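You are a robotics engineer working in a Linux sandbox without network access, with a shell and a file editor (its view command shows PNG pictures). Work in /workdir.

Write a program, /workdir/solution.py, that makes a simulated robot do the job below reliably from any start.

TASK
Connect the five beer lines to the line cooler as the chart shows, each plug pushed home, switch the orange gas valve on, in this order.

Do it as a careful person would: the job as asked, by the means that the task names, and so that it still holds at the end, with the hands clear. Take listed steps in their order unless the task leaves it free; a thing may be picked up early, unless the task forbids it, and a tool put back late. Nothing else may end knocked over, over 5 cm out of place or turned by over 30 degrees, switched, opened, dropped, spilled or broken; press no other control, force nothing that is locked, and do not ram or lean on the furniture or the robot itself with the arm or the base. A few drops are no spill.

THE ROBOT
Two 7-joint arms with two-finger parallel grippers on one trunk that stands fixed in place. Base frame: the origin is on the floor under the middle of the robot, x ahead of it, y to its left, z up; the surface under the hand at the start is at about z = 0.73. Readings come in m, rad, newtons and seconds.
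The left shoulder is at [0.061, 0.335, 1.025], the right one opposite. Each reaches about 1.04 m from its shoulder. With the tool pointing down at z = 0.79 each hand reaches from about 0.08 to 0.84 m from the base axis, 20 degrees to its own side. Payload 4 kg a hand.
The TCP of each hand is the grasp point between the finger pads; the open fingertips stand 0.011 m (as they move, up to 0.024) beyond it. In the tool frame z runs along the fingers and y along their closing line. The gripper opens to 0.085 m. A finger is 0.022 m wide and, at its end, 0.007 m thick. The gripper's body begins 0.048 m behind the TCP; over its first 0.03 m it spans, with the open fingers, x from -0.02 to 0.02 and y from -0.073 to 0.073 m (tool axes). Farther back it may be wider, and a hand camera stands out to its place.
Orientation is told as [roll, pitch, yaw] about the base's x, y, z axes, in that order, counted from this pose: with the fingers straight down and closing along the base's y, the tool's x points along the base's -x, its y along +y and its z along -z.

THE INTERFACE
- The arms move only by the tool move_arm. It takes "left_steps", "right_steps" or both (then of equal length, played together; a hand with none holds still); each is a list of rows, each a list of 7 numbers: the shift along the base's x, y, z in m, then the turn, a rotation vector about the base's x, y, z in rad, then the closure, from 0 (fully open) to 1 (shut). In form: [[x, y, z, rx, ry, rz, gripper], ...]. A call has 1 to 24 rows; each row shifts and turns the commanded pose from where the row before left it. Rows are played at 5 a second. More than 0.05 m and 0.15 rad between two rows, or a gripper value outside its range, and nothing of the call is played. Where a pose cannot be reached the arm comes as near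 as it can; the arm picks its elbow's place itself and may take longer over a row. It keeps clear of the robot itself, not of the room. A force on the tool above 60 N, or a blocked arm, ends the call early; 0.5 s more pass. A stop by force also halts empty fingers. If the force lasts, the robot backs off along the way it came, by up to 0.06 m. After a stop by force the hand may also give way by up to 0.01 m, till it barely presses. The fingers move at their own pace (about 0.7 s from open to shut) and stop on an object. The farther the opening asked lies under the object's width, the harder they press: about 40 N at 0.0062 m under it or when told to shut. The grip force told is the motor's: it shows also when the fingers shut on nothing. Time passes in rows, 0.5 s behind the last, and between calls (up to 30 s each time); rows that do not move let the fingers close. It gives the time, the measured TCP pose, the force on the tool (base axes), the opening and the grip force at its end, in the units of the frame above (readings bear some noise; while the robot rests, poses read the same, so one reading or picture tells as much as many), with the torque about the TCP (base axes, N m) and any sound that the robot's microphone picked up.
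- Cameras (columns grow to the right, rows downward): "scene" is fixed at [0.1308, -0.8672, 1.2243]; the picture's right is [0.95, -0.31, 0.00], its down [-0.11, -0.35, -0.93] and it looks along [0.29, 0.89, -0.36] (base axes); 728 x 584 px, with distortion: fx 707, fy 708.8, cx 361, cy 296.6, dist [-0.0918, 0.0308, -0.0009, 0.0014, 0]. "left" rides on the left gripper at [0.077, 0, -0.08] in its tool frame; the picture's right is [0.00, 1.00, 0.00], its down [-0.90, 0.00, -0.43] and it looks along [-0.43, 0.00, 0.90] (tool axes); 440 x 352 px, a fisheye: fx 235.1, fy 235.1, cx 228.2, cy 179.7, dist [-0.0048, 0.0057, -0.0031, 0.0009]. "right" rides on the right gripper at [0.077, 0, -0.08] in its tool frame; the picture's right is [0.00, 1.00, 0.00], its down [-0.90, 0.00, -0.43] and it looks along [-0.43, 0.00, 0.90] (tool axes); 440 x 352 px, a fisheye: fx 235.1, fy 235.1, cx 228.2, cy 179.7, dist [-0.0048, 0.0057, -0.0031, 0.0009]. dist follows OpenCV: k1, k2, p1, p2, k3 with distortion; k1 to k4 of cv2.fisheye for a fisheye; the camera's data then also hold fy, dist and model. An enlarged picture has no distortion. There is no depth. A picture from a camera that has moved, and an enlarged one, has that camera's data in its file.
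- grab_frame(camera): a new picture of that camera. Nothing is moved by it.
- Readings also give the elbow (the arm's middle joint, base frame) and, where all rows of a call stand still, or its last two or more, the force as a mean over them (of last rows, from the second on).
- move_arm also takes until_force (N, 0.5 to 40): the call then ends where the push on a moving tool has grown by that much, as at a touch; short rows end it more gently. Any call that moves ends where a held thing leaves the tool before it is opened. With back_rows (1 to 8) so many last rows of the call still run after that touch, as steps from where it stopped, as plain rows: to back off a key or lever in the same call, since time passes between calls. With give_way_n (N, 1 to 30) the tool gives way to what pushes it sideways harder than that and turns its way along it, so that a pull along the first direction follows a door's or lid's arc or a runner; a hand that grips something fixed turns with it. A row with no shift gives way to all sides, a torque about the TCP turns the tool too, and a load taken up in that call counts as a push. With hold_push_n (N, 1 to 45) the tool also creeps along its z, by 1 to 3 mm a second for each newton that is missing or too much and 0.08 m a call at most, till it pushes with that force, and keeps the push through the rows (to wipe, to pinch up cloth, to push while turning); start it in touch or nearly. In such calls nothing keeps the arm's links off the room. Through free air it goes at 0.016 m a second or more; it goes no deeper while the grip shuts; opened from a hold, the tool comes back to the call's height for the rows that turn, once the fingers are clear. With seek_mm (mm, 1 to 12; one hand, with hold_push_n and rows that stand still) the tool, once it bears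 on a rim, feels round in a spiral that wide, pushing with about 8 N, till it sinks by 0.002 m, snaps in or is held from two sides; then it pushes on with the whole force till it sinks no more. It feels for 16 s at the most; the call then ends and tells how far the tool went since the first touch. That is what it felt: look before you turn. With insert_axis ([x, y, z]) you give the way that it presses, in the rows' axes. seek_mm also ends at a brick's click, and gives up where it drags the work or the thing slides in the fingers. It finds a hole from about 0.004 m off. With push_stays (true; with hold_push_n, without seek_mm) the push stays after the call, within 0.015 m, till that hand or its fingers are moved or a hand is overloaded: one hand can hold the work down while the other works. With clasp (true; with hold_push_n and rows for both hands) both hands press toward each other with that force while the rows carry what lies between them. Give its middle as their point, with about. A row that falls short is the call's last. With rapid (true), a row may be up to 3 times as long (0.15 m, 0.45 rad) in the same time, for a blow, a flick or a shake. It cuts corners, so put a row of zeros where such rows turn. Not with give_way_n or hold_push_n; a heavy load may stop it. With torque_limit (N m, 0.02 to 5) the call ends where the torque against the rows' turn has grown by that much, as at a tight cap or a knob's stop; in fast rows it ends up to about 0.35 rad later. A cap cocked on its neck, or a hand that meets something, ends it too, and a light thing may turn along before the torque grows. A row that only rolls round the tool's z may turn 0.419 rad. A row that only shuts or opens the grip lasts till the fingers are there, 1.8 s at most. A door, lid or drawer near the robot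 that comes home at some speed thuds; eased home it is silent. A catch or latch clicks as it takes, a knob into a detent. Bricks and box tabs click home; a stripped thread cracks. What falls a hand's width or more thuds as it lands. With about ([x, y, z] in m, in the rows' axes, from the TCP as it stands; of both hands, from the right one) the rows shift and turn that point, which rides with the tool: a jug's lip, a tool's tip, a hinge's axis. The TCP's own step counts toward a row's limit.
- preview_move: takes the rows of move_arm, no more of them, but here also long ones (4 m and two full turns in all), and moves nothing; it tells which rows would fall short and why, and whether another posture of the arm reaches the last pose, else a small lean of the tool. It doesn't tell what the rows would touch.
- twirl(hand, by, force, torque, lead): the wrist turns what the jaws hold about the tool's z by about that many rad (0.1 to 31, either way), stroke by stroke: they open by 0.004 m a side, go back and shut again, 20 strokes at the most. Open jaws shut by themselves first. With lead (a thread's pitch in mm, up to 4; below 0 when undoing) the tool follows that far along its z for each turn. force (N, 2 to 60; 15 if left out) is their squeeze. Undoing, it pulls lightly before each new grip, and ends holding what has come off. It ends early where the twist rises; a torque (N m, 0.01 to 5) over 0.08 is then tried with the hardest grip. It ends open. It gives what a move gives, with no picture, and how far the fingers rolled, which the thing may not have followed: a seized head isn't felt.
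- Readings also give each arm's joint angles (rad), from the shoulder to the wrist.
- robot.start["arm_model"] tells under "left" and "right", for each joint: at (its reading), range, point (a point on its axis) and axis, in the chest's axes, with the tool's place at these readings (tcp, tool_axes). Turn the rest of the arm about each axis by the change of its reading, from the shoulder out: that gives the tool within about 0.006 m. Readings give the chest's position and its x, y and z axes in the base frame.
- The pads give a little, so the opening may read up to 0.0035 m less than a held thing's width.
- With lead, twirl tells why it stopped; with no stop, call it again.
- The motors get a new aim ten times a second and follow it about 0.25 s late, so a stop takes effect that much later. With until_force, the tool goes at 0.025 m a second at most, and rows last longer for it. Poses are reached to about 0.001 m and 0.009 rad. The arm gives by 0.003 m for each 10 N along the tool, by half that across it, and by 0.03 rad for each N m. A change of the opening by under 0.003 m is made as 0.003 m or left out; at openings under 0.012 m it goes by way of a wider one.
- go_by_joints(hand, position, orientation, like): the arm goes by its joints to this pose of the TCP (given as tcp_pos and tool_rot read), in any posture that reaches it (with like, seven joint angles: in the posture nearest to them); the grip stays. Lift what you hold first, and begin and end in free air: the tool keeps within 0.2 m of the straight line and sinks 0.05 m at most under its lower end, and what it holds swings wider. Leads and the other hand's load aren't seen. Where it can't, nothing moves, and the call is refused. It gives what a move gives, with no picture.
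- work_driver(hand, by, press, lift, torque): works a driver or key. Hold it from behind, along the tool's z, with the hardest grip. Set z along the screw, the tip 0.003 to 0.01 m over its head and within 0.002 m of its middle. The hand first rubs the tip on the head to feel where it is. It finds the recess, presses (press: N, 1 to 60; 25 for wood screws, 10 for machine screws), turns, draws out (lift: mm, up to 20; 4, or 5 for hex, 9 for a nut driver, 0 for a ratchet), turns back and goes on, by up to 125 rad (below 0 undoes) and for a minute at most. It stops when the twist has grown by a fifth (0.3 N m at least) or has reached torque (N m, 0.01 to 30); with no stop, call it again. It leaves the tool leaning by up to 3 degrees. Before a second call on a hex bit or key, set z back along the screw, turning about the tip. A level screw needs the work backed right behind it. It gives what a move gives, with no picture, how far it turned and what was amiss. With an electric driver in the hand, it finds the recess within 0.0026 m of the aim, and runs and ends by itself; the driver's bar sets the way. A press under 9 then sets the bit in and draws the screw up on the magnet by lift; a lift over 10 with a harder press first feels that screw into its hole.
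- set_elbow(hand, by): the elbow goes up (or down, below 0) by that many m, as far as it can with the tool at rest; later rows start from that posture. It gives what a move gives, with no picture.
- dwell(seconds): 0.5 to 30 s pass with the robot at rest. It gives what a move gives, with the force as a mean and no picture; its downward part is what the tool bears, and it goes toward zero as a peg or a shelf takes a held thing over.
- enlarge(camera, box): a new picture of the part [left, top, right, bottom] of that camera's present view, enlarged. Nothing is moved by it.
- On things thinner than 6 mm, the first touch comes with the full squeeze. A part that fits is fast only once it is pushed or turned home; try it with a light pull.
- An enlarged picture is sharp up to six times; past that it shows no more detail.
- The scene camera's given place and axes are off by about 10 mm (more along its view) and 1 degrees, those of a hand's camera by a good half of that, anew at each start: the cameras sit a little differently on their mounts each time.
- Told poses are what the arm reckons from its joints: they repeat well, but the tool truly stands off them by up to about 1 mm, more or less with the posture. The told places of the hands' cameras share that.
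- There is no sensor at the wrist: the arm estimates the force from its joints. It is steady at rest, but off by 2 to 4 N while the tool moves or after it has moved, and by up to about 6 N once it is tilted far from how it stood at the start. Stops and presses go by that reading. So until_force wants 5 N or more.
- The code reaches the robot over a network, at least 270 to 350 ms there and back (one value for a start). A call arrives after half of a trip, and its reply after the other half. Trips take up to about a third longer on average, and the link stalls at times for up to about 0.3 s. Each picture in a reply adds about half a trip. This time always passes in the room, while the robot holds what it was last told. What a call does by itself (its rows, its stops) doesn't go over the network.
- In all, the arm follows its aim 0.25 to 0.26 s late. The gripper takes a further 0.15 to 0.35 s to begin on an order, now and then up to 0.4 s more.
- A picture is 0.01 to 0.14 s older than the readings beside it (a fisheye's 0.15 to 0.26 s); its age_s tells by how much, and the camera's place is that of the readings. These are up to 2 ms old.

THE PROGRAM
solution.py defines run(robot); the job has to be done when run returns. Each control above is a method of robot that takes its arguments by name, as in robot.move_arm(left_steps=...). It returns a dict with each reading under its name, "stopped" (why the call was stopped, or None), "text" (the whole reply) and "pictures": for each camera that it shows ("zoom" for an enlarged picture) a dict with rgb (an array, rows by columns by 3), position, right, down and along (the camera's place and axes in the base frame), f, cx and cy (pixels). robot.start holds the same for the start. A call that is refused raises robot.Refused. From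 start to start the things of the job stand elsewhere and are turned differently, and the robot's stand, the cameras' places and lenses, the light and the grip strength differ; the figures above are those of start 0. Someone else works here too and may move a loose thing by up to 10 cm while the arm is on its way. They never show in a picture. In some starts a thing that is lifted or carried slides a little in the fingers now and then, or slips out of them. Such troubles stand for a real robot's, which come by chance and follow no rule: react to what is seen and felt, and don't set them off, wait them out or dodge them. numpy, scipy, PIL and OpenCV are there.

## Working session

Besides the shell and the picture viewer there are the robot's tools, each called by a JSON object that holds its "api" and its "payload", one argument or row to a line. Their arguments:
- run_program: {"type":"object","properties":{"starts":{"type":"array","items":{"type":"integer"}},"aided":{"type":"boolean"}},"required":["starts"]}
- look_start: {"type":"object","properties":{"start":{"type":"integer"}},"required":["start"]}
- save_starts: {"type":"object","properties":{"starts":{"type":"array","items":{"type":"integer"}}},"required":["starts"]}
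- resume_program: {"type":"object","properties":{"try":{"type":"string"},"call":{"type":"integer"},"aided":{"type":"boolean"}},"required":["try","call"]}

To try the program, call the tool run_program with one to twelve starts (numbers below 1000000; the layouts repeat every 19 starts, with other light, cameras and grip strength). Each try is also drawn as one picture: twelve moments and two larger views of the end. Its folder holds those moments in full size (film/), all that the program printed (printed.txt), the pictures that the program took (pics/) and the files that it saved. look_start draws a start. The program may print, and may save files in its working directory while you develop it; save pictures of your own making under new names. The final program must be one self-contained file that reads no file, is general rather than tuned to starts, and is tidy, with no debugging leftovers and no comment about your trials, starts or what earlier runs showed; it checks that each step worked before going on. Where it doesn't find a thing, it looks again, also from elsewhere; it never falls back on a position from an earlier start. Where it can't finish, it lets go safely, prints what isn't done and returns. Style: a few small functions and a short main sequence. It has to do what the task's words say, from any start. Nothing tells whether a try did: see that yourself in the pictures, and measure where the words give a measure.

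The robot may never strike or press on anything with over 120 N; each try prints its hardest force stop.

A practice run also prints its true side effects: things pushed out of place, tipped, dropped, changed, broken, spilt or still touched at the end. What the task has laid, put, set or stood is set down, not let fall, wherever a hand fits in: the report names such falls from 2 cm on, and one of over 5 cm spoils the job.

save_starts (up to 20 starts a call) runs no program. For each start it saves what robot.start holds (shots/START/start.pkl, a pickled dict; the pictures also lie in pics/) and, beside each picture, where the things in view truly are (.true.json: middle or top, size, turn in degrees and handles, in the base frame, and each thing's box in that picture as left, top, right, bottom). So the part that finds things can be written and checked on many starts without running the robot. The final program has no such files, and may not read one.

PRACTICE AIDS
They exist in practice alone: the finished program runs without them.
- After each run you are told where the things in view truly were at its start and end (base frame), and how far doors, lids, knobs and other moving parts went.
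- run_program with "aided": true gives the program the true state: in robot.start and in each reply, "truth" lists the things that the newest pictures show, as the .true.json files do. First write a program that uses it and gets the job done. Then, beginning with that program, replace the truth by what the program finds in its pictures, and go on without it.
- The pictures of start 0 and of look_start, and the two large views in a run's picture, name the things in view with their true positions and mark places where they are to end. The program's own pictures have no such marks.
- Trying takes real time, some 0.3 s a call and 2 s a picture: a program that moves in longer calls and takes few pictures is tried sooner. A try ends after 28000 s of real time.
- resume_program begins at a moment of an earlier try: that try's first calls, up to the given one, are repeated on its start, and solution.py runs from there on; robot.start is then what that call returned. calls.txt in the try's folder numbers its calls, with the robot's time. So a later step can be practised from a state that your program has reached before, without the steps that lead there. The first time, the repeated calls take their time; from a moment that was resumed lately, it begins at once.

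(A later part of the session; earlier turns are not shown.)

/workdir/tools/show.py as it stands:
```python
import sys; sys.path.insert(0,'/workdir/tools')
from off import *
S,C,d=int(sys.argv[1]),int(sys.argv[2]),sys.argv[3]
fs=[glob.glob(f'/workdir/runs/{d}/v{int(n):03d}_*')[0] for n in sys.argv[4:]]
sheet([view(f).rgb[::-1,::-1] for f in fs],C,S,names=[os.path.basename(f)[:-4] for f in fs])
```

```bash
cd /workdir; cat > tools/brief2.sh <<'EOF'
for r in "$@"; do echo "#### $r"; python3 /workdir/tools/digest.py $r | cut -c1-${W:-260} | grep -v -E "^(LAG|LEFT| ~)" | tr '\n' ' ' | sed 's/=== SOCKET/\n/g; s/=== AMISS/\nAMISS/g; s/ w(0,0,0,0.024,0.0)//g'; echo; done
EOF
W=700 sh tools/brief2.sh 022_start2; sh tools/brief2.sh 022_start5 022_start9 022_start17 022_start7 022_start11 022_start3 022_start18
```

```text
#### 022_start2

 red 0.189  v21/c44 0.274,-0.060 y151 ci h h push-15.7 True 
 red -0.04  v40/c87 NOTFOUND NOTE fetch 26 [0.207  0.1189 0.7322]  HOLD [0.26 0.13 0.73] [-0. 1. 0.] gap3 ~  v58/c126 NOTFOUND NOTE fetch 26 [0.2076 0.1192 0.7322]  HOLD [0.21 0.12 0.73] [-1. 2. 0.] STOP(seize) gap3 ~  v61/c145 0.306,0.269 y117 ci w(0.14,-0.036,0,0.024,0.06) h[13, 1, 4]ERR[-4, 6, -4]-None LAY PULL[ 0.02 -0.05 0. ] STOP(lay_down)  v65/c160 0.326,0.234 y109 ERR[-1, 0, -7] t96 ci z+5 r3.1 w(0,0,0,0.024,0.033) h h RIM [-14.6 -0.6 -0.2] push-35.3 False red-3.4[0.169] red-3.7[0.179] red-3.2[0.173, 2] red-3.4[0.156] red-3.8[0.163, 2] push-41. False red-3.5[0.176] red-3.6[0.157] red-3.6[0.16, 2] push-38.2 False red-3.7[0.175] red-3.9[0.158] red-3.7[0.159, 2] push-38.5 False red-3.5[0.174] red-3.7[0.157] red-3.5[0.16, 2] push-40. False red-3.7[0.175] red-3.7[0.156] red-3.6[0.16, 2] push-40.1 False red-3.5[0.175] red-3.6[0.157] red-3.5[0.158, 2] push-39.5 False red-3.8[0.173]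 red-4.0[0.156] red-3.9[0.158, 2] push-38.7 False red-3.8[0.173] red-3.8[0.157] red-3.7[0.161, 2] push-40.3 False red-3.6[0.175] red-3.7[0.16] red-3.8[0. FAILED the red line could not be connected 
#### 022_start5

 red 0.19  v21/c44 0.270,0.014 y75 ci h h push-27.7 True 
 red -0.04  v25/c66 0.446,0.115 y14 ci h h push-11.3 True 
 green 0.14  v29/c85 0.412,0.023 y99 ci w(0.03,0,0,0.019,0.027) STOP(seize) h h push-17. True 
 green -0.16  v33/c105 0.479,0.072 y42 CI-None HOLD [0.41 0.02 0.73 ] [0. 0. 0.] gap4 PULL[-0.11 0.05 0. ]  v36/c117 0.424,0.075 y7 ci h h push-21.8 True 
 yellow 0.29  v40/c139 0.266,0.370 y124 ci w(0.16,0.012,0,0.019,0.0) h h push-23.2 True 
 yellow 0.019  v59/c184 NOTFOUND NOTE fetch 27 [0.2046 0.2121 0.732 ]  HOLD [0.24 0.24 0.73 ] [ 0. -1. 0.] gap4  v62/c199 0.251,0.358 y114 ci STOP(seize) h STOP(carry) LAY PULL[ 0.02 -0.05 0. ]  v66/c216 0.269,0.300 y75 ci w(0.02,0,0,0.019,0.0) h STOP(carry) LAY PULL[ 0.00 -0.05 0. ]  v70/c232 0.264,0.258 y75 ci h STOP(carry) LAY PULL[ 0.00 -0.05 0. ]  v74/c248 0.244,0.228 y86 ci STOP(seize) h STOP(carry) LAY PULL[ 0.01 -0.05 0. ]  v78/c264 0.218,0.206 y103 ci w(0.01,0,0,0.024,0.0) h STOP(carry) LAY PULL[ 0.05 -0.03 0. ]  v82/c280 0.229,0.196 y103 ci h STOP(carry) LAY PULL[ 0.03 -0.04 0. ] STOP(lay_down)  v86/c296 0.210,0.173 y117 ci h h push-15.6 True 
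 purple 0.24  v90/c317 0.323,0.396 y88 ci w(0.12,-0.024,0,0.019,0.0) STOP(seize) h h push-30.6 True 
 purple -0.22  v94/c341 0.368,0.394 y82 ci w(0.1,-0.024,0,0.024,0.06) h[3, 0, 2]ERR[1, 3, -2] h[3, 0, 2]ERR[3, 0, -2] STOP(push_home) push-1.4 False pur-0.0[0.649] pur+1.0[0.662] pur-8.0[0.548, 2] pur+2.8[0.667] pur-9.6[0.552, 2] pur+2.4[0.605] pur-7.9[0.557, 2] ~  v102/c377 0.403,-0.220 y-116 CI-None HOLD [ 0.40 -0.21 0.73 ] [0. 0. 0.] PULL[-0.08 0.09 0. ]  v105/c389 0.373,-0.215 y-50 ci z+3 r-10.4 h h RIM [-13.7 0.1 -0.6] push-16.9 True 
 blue -0.10  v109/c410 0.346,0.280 y-90 ERR[0, -6, -1] t90 ci ERR[0, -8, -1] flip-0.65 w(0.1,-0.024,0,0.024,0.049) h[3, 0, 0]ERR[0, -10, 0] h[3, 0, -1]ERR[10, -1, 1] RIM [-14.4 -2.5 -1.2] push-33.8 False ~ blu-0.0[0.654] blu+18.0[0.411] blu-7.2[0.581, 2] blu+2.4[0.682] bl  v117/c448 0.388,-0.100 y158 CI-None HOLD [ 0.38 -0.09 0.73 ] [0. 0. 0.] PULL[-0.11 -0.05 0. ]  v122/c463(3 looks) 0.390,-0.080 y-176 HOLD [ 0.38 -0.08 0.73 ] [0. 0. 0.] PULL[-0.12 -0.00 0. ]  v125/c475 0.373,-0.056 y-162 ERR[4, 1, -6] t109 CI-None HOLD [0.33 0.07 0.73 ] [-2. -1. 0.] gap0 SEIZE-F  v128/c487 0.362,-0.079 y176 CI-None HOLD [ 0.36 -0.07 0.73 ] [0. 0. 0.] PULL[-0.09 -0.08 0. ] STOP(pull) STOP(unwind) ~  v131/c502 0.381,-0.089 y-175 CI-None HOLD [ 0.38 -0.08 0.73 ] [0. 0. 0.] PULL[-0.11 -0.13 0. ] STOP(pull)  v134/c514 0.380,-0.099 y-169 CI-None HOLD [ 0.39 -0.06 0.73 ] [-1. -3. 0.] STOP(seize) SEIZE-F  v137/c524 0.207,0.143 y131 ci w(0.24,-0.024,-0.03,0.019,0.06) h h push-19.8 True 
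 blue 0.34  v141/c548 0.387,-0.154 y179 CI-None HOLD [ 0.38 -0.15 0.73 ] [-0. -2. 0.] PULL[-0.04 -0.04 0. ]  v144/c560 0.346,-0.176 y145 ERR[-1, 0, -5] t106 ci ERR[0, 0, -5] flip-0.28 w(0.12,0.012,0,0.019,0.0) STOP(seize) h[-3, 0, 3]ERR[2, -1, -7] STOP(carry) LAY PULL[-0.05 -0.03 0. ] ~  v148/c579 0.310,-0.196 y-168 ci w(0.08,0,0,0.019,0.0) STOP(seize) h h[3, 0, -2]ERR[3, 0, -2] push-21.7 True blu+0.5[0.104] yel-0.5 pur+0.5 red-0.0 gre-0.6 yel+0.7[0.13] red+0.3 blu+0.8[0.104] gre-2.9 gre-2.2 gre-2.5 pur+1.0[0.104] 
AMISS green -0.16  gre-2.4 gre-2.5 gre-2.4 push-32.6 False gre+0.6[0.109] blu-0.0 yel-0.4 pur+0.5 red+0.1 gre-0.4 yel+0.5[0.133] red+0.5 blu+0.6[0.103] gre+0.8[0.108] pur+0.7[0.104] SUCCESS 
#### 022_start9

 red 0.141  v21/c44 0.279,-0.094 y110 ci h[-1, 2, 0] h push-14.6 True 
 red -0.08  v27/c67(3 looks) 0.383,0.041 y25 ci w(0.1,-0.024,0,0.024,0.047) h[0, 2, 0] h[0, 2, 0] push-18. True 
 green 0.091  v31/c90 0.407,0.014 y100 ci w(0.04,0,0,0.019,0.033) h[-1, 2, 0] h[-1, 2, 0] push-26.1 True 
 green -0.20  v35/c113 0.460,0.043 y65 CI-None HOLD [ 0.41 -0.02 0.73] [0. 0. 0.] gap4 PULL[-0.08 -0.03 0. ]  v38/c125 0.461,0.001 y42 CI-None HOLD [ 0.41 -0.03 0.73] [0. 0. 0.] gap4 PULL[-0.08 0.03 0. ]  v41/c137 0.383,0.052 y92 ci w(0,0,0,0.024,0.023) h[0, 2, 0] h push-19.3 True 
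 blue -0.14  v45/c161 0.396,0.268 y94 ci w(0.1,-0.024,0,0.024,0.039) h[0, 2, 0] h push-21.8 True 
 blue 0.291  v49/c186 0.400,0.171 y51 ci r3.5 w(0.07,-0.012,0,0.024,0.045) h[0, 2, 0] h push-18.3 True 
 yellow 0.241  v53/c210 0.295,0.287 y66 ci w(0.09,-0.012,0,0.019,0.041) h h[-1, 2, -1] push-19.6 True 
 yellow -0.02  v57/c233 0.255,0.360 y72 CI-None HOLD [0.25 0.36 0.73] [0. 0. 0.] PULL[ 0.00 -0.05 0. ]  v60/c245 0.244,0.347 y92 REACH(look_down) HOLD [0.24 0.22 0.73] [0. 0. 0.] gap4 PULL[ 0.03 -0.08 0. ] ~  v63/c259 0.268,0.275 y92 ci ERR[0, 3, 0] h h[-2, 1, -1] push-20.9 True 
 purple -0.26  v67/c281 0.399,0.379 y117 ci w(0.05,0,0,0.019,0.037) h h[-1, 2, 0] push-26.7 True 
 purple 0.191  v73/c309(3 looks) 0.438,0.178 y6 ci z+3 ERR[-4, 1, 2] w(0.11,-0.012,0,0.019,0.041) STOP(seize) SEIZE-F ~  v75/c319 0.423,0.170 y2 ci h[0, 2, 0] h push-13.5 True blu-1.7 yel-0.4 pur-0.2 red+0.1 gre+0.7 yel-1.1[0.116] red-0.7 blu-0.3[0.102] gre+0.2[0.104] pur+0.7[0.104] SUCCESS 
#### 022_start17

 red 0.240  v21/c44 0.281,0.127 y70 ci w(0,0,0,0.024,0.007) h h push-20.6 True 
 red 0.010  v25/c66 0.482,0.133 y-24 ci w(0.07,-0.012,0,0.024,0.045) h h push-16.2 True 
 green 0.190  v29/c88 0.422,0.049 y119 ci w(0.16,0.036,0,0.024,0.0) h h push-15.1 True 
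 green -0.10  v33/c110 0.503,0.147 y48 ci w(0.02,0,0,0.019,0.0) h h push-18.5 True 
 yellow 0.340  v37/c131 0.326,0.504 y119 ci h h push-19.1 True 
 yellow 0.070  v41/c155 0.299,0.484 y79 ci w(0.02,0,0,0.019,0.0) h h push-15.1 True 
 purple 0.290  v45/c176 0.400,0.420 y71 ci h h push-26.5 True 
 purple -0.16  v49/c200 0.374,0.463 y49 ci w(0.02,0,0,0.019,0.0) h h push-21.7 True 
 blue -0.04  v53/c223 0.517,0.479 y115 CI-None HOLD [0.51 0.47 0.73] [0. 0. 0.] PULL[-0.11 -0.05 0. ]  v56/c235 0.400,0.425 y133 ci h h push-25.6 True 
 blue 0.390  v60/c258 0.387,0.376 y95 ci h h[2, 1, -2]ERR[4, 0, -2] push-21.7 True ~ blu+0.6 yel+0.3 pur+0.4 red+0.4 gre+0.3 yel+0.1[0.121] red+0.2[0.106] blu+0.6[0.111] gre+0.4[0.102] pur+0.8[0.103] SUCCESS 
#### 022_start7

 red 0.189  v21/c44 0.246,-0.091 y102 ci h h push-19.7 True 
 red -0.04  v25/c65 0.340,0.004 y-54 ci w(0.03,0,0,0.024,0.033) h h push-11.1 True 
 green 0.139  v29/c85 0.376,-0.052 y64 ci w(0,0,0,0.024,0.017) h h push-28.6 True 
 green -0.16  v33/c108 0.426,0.032 y-2 ci w(0.26,-0.036,0,0.024,0.06) STOP(seize) gap0 SEIZE-F  v35/c118 0.449,0.034 y-25 ci w(0.35,0,0,0.024,0.041) STOP(seize) h h push-18.2 True 
 yellow 0.289  v39/c140 0.269,0.379 y91 ci w(0.03,0,0,0.019,0.035) h h push-18.9 True 
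 yellow 0.02  v43/c161 0.233,0.409 y82 CI-None ~ HOLD [0.23 0.40 0.73] [0. 0. 0.] PULL[ 0.03 -0.04 0. ]  v46/c175 0.266,0.385 y82 ci w(0.02,0,0,0.019,0.0) h h push-15.7 True 
 purple 0.239  v50/c196 0.350,0.303 y115 ci STOP(seize) h h push-15.3 True 
 purple -0.22  v54/c217 0.304,0.320 y92 ci w(0.03,0,0,0.024,0.037) h h push-15.1 True 
 blue -0.1  v58/c240 0.428,0.431 y94 ci h h tipped0.03 push-23.5 True 
 blue 0.339  v62/c265 0.347,0.321 y73 ci h LOST(carry)  v65/c276 0.347,0.317 y74 ci h h push-16.6 True ~ blu+0.3 yel+0.4 pur+0.4 red+0.7 gre+0.7 yel-0.2[0.125] red-0.2[0.103] blu-0.0[0.109] gre+0.4[0.105] pur+0.3[0.103] SUCCESS 
#### 022_start11

 red 0.240  v21/c44 0.250,-0.020 y163 ci r-3.5 w(0.07,-0.012,0,0.024,0.043) h h push-16.2 True 
 red 0.010  v40/c89 NOTFOUND NOTE fetch 26 [0.2524 0.1902 0.7327]  HOLD [0.28 0.19 0.73] [0. 0. 0.] gap4 ~  v43/c106 0.300,0.324 y131 ci w(0.12,0.024,0,0.024,0.0) h h[3, 0, -2]ERR[4, 0, -1] push-20.1 True 
 green 0.190  v47/c129 0.416,0.094 y56 ci w(0.07,-0.012,0,0.024,0.035) h h push-18.6 True 
 green -0.10  v51/c151 0.454,0.072 y45 ci w(0.07,-0.012,0,0.024,0.045) gap0 SEIZE-F  v53/c161 0.480,0.077 y-17 ci w(0.12,0,-0.03,0.024,0.043) h h[-4, 1, 2]ERR[-6, 0, 2] push-18.5 True 
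 blue -0.04  v57/c183 0.497,0.382 y91 CI-None HOLD [0.49 0.38 0.73] [0. 0. 0.] PULL[-0.07 0.16 0. ] ~  v60/c198 0.415,0.499 y93 ci w(0.09,-0.012,0,0.019,0.035) h h push-21.4 True 
 blue 0.390  v66/c225(3 looks) 0.425,0.297 y67 ci w(0.22,-0.024,-0.03,0.024,0.06) h h[2, 0, 1]ERR[3, 1, -1] push-14.1 True 
 purple 0.290  v70/c249 0.382,0.133 y112 ci w(0.91,0,0.03,0.019,0.043) HOLD [0.41 0.07 0.73] [-4. -3. 0.] STOP(seize) SEIZE-F  v74/c261 0.362,0.120 y112 ci w(0.25,0.036,0,0.019,0.0) h h push-14.8 True 
 purple -0.16  v79/c285(2 looks) 0.410,0.363 y94 ci w(0.97,-0.036,-0.03,0.024,0.06) HOLD [0.33 0.14 0.73] [-1. 1. 0.] gap3 PULL[ 0.02 -0.05 0. ]  v83/c300 0.412,0.358 y85 ci w(1.25,0,0,0.024,0.043) STOP(seize) h h push-20.8 True 
 yellow 0.340  v87/c324 0.425,0.385 y85 ci w(0.02,0,0,0.019,0.0) h h push-16.5 True 
 yellow 0.070  v91/c346 0.375,0.433 y65 ci w(0.07,-0.012,0,0.024,0.045) h h push-21.3 True blu+0.4 yel+0.7 pur+0.7 red+0.4 gre+0.3 yel+0.8 red+0.6[0.109] blu+0.4[0.104] gre+0.2[0.101] pur+0.3[0.107] SUCCESS 
#### 022_start3

 red 0.189  v21/c44 0.299,0.053 y103 ci h h push-14.9 True 
 red -0.04  v25/c64 0.427,0.113 y35 ci w(0.07,-0.012,0,0.024,0.035) h h push-24.3 True 
 green 0.139  v29/c88 0.391,-0.007 y95 ci w(0.1,-0.012,0,0.019,0.045) h h push-21.8 True 
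 green -0.16  v33/c111 0.434,0.037 y82 ci w(0.1,-0.024,0,0.024,0.043) h[2, 0, 1] h[2, 0, 1]ERR[-3, 1, 1] RIM [-17.4 -0.4 -0.2] push-18.5 True 
 blue -0.10  v37/c132 0.460,0.306 y87 ci w(0.02,0,0,0.019,0.033) h h push-23.8 True 
 blue 0.339  v41/c156 0.470,0.242 y68 ci w(0.02,0,0,0.019,0.0) h h push-19.9 True 
 yellow 0.289  v45/c177 0.368,0.463 y115 ci h h push-20.5 True 
 yellow 0.019  v49/c201 0.337,0.507 y84 ci h h push-21.6 True 
 purple 0.239  v53/c223 0.406,0.351 y78 ci h h push-20.7 True 
 purple -0.22  v57/c246 0.373,0.380 y68 ci h h[1, 0, 2] tipped0.03 RIM [-13.8 -0.2 -0.9] push-15.9 True blu+0.7 yel+1.0[0.103] pur+0.9 red+0.6 gre+0.7 yel+0.6[0.13] red+0.3[0.11] blu+0.4[0.107] gre+0.3[0.102] pur+0.6 SUCCESS 
#### 022_start18

 red 0.090  v21/c44 0.258,-0.174 y120 ci h h push-21.3 True 
 red -0.13  v25/c66 0.359,-0.076 y-25 ci w(0.07,-0.012,0,0.024,0.039) h LOST(carry)  v28/c79 0.332,-0.071 y-36 ci w(0,0,0,0.024,0.005) h h RIM [-12.4 -0.2 -0.4] push-27.5 True 
 green 0.040  v32/c104 0.362,-0.119 y74 ci w(0.07,-0.012,0,0.024,0.035) h h push-18. True 
 green -0.25  v36/c126 0.445,-0.046 y-4 ci w(0.07,-0.012,0,0.024,0.039) h h push-23. True 
 blue -0.19  v40/c151 0.418,0.202 y58 ci h[3, 1, -2]ERR[0, 3, -1] h RIM [-12.3 -0.3 -0.3] push-31.1 True 
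 blue 0.240  v44/c178 0.373,0.187 y46 ci r-4.2 h h push-22.6 True 
 yellow 0.190  v48/c201 0.268,0.260 y101 ci h h push-16.2 True 
 yellow -0.07  v52/c221 0.208,0.274 y133 ci w(0.01,0,0,0.024,0.021) STOP(seize) h h push-14.4 True 
 purple 0.140  v56/c246 0.343,0.303 y78 ci w(0.16,0.036,0,0.024,0.0) STOP(seize) h[0, 1, -2]ERR[-1, 4, -2] h[0, 1, -2]ERR[3, 1, -3] push-19.3 True 
 purple -0.31  v60/c268 0.298,0.342 y66 ci w(0.02,0,0,0.019,0.0) STOP(seize) h STOP(carry) LAY PULL[-0.02 -0.05 0. ]  v64/c285 0.267,0.288 y108 ci h h push-11.1 True blu+0.6 yel+0.8[0.104] pur+0.3 red+0.5 gre+0.6 yel-0.0[0.135] red+0.2[0.103] blu+0.2[0.103] gre+0.3 pur+0.5 SUCCESS 
```

```bash
cd /workdir; python3 tools/show.py 330 4 022_start2 25 41 43 59 61 65 68 70; cp v/a.png v/b.png; python3 tools/show.py 330 4 022_start5 60 62 66 70 74 78 86 90; awk '/PIC v064/,/PIC v066/' runs/022_start5/log.txt | grep " m" | cut -c1-230;  awk '/PIC v068/,/PIC v070/' runs/022_start5/log.txt | grep " m" | cut -c1-230; awk '/PIC v051/,/PIC v053/' runs/020_start15/log.txt | grep " m" | cut -c1-230
```

```text
SLID [-0.7  0.8 -0.3] err [-0.6 -0.  -0.3] tilt 90 misfit [0.031, 0.028, 0.035]
  measure_held -> [-0.0014  0.0008  0.0214] lean 0.344 d [0.8 0.8 0.1] -0.005 err [-0.6 -0.  -0.3] tilt 90
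   m207 507.3 carry l n32 [0.3837 0.124  0.8023] [0.01 0.01 0.35] e [-27.5 104.2  13.5] F [ 0.   5.7 -2.8] 0.0148 sw 0.43 [ 0.2  0.6 -0.7  2.3  1.5  0.7  0.9] stopped in row 3 (left hand): the force on the tool changed by as much 
   m208 518.5 carry l n17 [0.2532 0.3453 0.8058] [ 1.97 -0.01  0.34] e [-1.8 -3.6  2. ] F [-0.4 -1.9 -1.7] 0.0148 sw 0.25 [-0.   0.5 -0.5  2.5  0.8  0.6 -0. ]  
   m209 519.5 lay_down l n1 [0.2533 0.3451 0.8057] [ 1.97 -0.01  0.34] e [-1.7 -3.8  1.9] F [-0.4 -2.1 -1.6] 0.0148 sw 0.25   
   m211 523.7 pull l n3 [0.2746 0.2859 0.8118] [ 1.95 -0.03  0.34] e [-2.  -3.9  2.1] F [-0.3 -0.2 -1.2] 0.0148 sw 0.29   
   m212 526.6 lay_down l n2 [0.2745 0.2865 0.7587] [ 1.95 -0.03  0.34] e [-2.1 -3.3  1.2] F [-0.3 -1.5 -0.5] 0.0148 sw 0.27   
   m213 528.4 let_go l n3 [0.2745 0.2866 0.7588] [ 1.95 -0.03  0.34] e [-2.1 -3.2  1.3] F [-0.2 -1.6 -0.2] 0.0404 sw 0.27   
   m214 530.0 let_go l n4 [0.2803 0.2704 0.8067] [ 1.95 -0.03  0.34] e [-2.3 -3.7  2.1] F [ 0.7 -0.3 -2.2] 0.0404 sw 0.3   
   m215 535.1 look_down l n19 [0.3359 0.3049 0.9382] [ 0.31  0.   -0.15] e [ 0.1 -0.5 -0.7] F [ 1.8 -2.2 -1.5] 0.0237 sw 0.82   
SLID [-1.   0.5 -0.4] err [ 0.5 -0.3 -0.3] tilt 90 misfit [0.022, 0.023, 0.026]
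  measure_held -> [-0.0023  0.0005  0.0237] lean 0.344 d [ 1.   0.5 -0. ] -0.004 err [ 0.5 -0.3 -0.3] tilt 90
   m223 566.9 carry l n24 [0.3814 0.1259 0.8053] [0.01 0.01 0.35] e [-28.  106.1  14.6] F [ 1.3  2.4 -1.7] 0.0148 sw 0.38 [ 0.3  0.6 -0.6  2.3  1.5  0.6  1. ] stopped in row 19 (left hand): the force on the tool changed by as much
   m224 575.7 carry l n11 [0.2673 0.2872 0.8064] [1.3  0.09 0.34] e [-0.3 -1.9  1.6] F [ 0.  -2.6 -0.7] 0.0148 sw 0.28 [ 0.2  0.5 -0.5  2.5  0.9  0.7  0.3]  
   m225 576.7 lay_down l n1 [0.2673 0.2872 0.8066] [1.3  0.09 0.34] e [-0.3 -1.9  1.8] F [-0.3 -2.7 -0.8] 0.0148 sw 0.28   
   m227 580.8 pull l n3 [0.2744 0.2249 0.8119] [1.29 0.09 0.34] e [-0.1 -2.7  1.3] F [-0.2  0.  -0.9] 0.0148 sw 0.33   
   m228 583.9 lay_down l n2 [0.2737 0.2258 0.7584] [1.28 0.08 0.35] e [-0.8 -1.8  0.9] F [1.3 0.7 0.6] 0.0148 sw 0.32   
   m229 585.7 let_go l n3 [0.2738 0.2257 0.7587] [1.28 0.08 0.35] e [-0.7 -1.9  1.2] F [1.4 0.6 0.9] 0.0408 sw 0.32   
   m230 587.4 let_go l n4 [0.2737 0.2089 0.806 ] [1.28 0.08 0.35] e [-0.1 -1.4  1.6] F [-0.5  0.6 -0.8] 0.0404 sw 0.35   
   m231 591.4 look_down l n14 [0.3345 0.2446 0.9393] [ 0.3   0.   -0.15] e [-0.5 -0.1  0.4] F [ 0.6 -0.6 -1.7] 0.0237 sw 0.81   
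SLID [0.1 0.6 0.2] err [ 0.6  1.9 -0.5] tilt 90 misfit [0.11, 0.113, 0.109]
  measure_held -> [-0.0017  0.0006  0.0233] lean 0.379 d [-0.2  0.6 -0.1] -0.009 err [ 0.6  1.9 -0.5] tilt 90
   m205 466.7 pick_up l n2 [0.298  0.2959 0.7612] [1.19 0.09 0.38] e [-0.2 -0.5  0. ] F [-1.5  0.5 -1.1] 0.0149 sw 0.26   
   m206 483.7 carry l n30 [0.3433 0.0327 0.8038] [0.03 0.02 0.39] e [-68.4 251.8  12.9] F [-0.2  4.4 -3.5] 0.0149 sw 0.36 [ 0.7  0.7 -0.6  2.2  1.3  0.7  0.8] stopped in row 23 (left hand): the force on the tool changed by as much
   m207 495.2 carry l n10 [0.2977 0.2953 0.806 ] [1.18 0.08 0.37] e [-0.5 -1.1  0.1] F [-0.3 -2.9 -3.1] 0.0149 sw 0.2 [ 0.3  0.5 -0.4  2.4  0.9  0.7  0.4]  
   m208 496.2 lay_down l n1 [0.2976 0.2948 0.8061] [1.18 0.08 0.37] e [-0.6 -1.6  0.2] F [-0.3 -3.  -3.1] 0.0149 sw 0.2   
   m210 500.3 pull l n3 [0.2974 0.2334 0.8106] [1.17 0.08 0.37] e [-0.5 -1.4  0.5] F [-1.   0.6 -2.3] 0.0149 sw 0.25   
   m211 503.2 lay_down l n2 [0.2964 0.2337 0.7583] [1.17 0.08 0.37] e [-1.5 -1.1  0.6] F [-0.9  0.6 -0.2] 0.0149 sw 0.23   
   m212 505.0 let_go l n3 [0.2965 0.2338 0.7585] [1.17 0.08 0.37] e [-1.4 -1.   0.8] F [-0.9  0.6 -0.1] 0.0403 sw 0.23   
   m213 506.6 let_go l n4 [0.2936 0.2146 0.8049] [1.17 0.08 0.37] e [-1.  -1.8  0.8] F [-2.9  0.8 -2. ] 0.0403 sw 0.26   
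   m214 510.4 look_down l n9 [0.3136 0.2958 0.9386] [ 1.3   0.   -0.15] e [ 0.3  0.2 -0.5] F [-0.5 -0.6 -2.6] 0.0235 sw 0.15   
```

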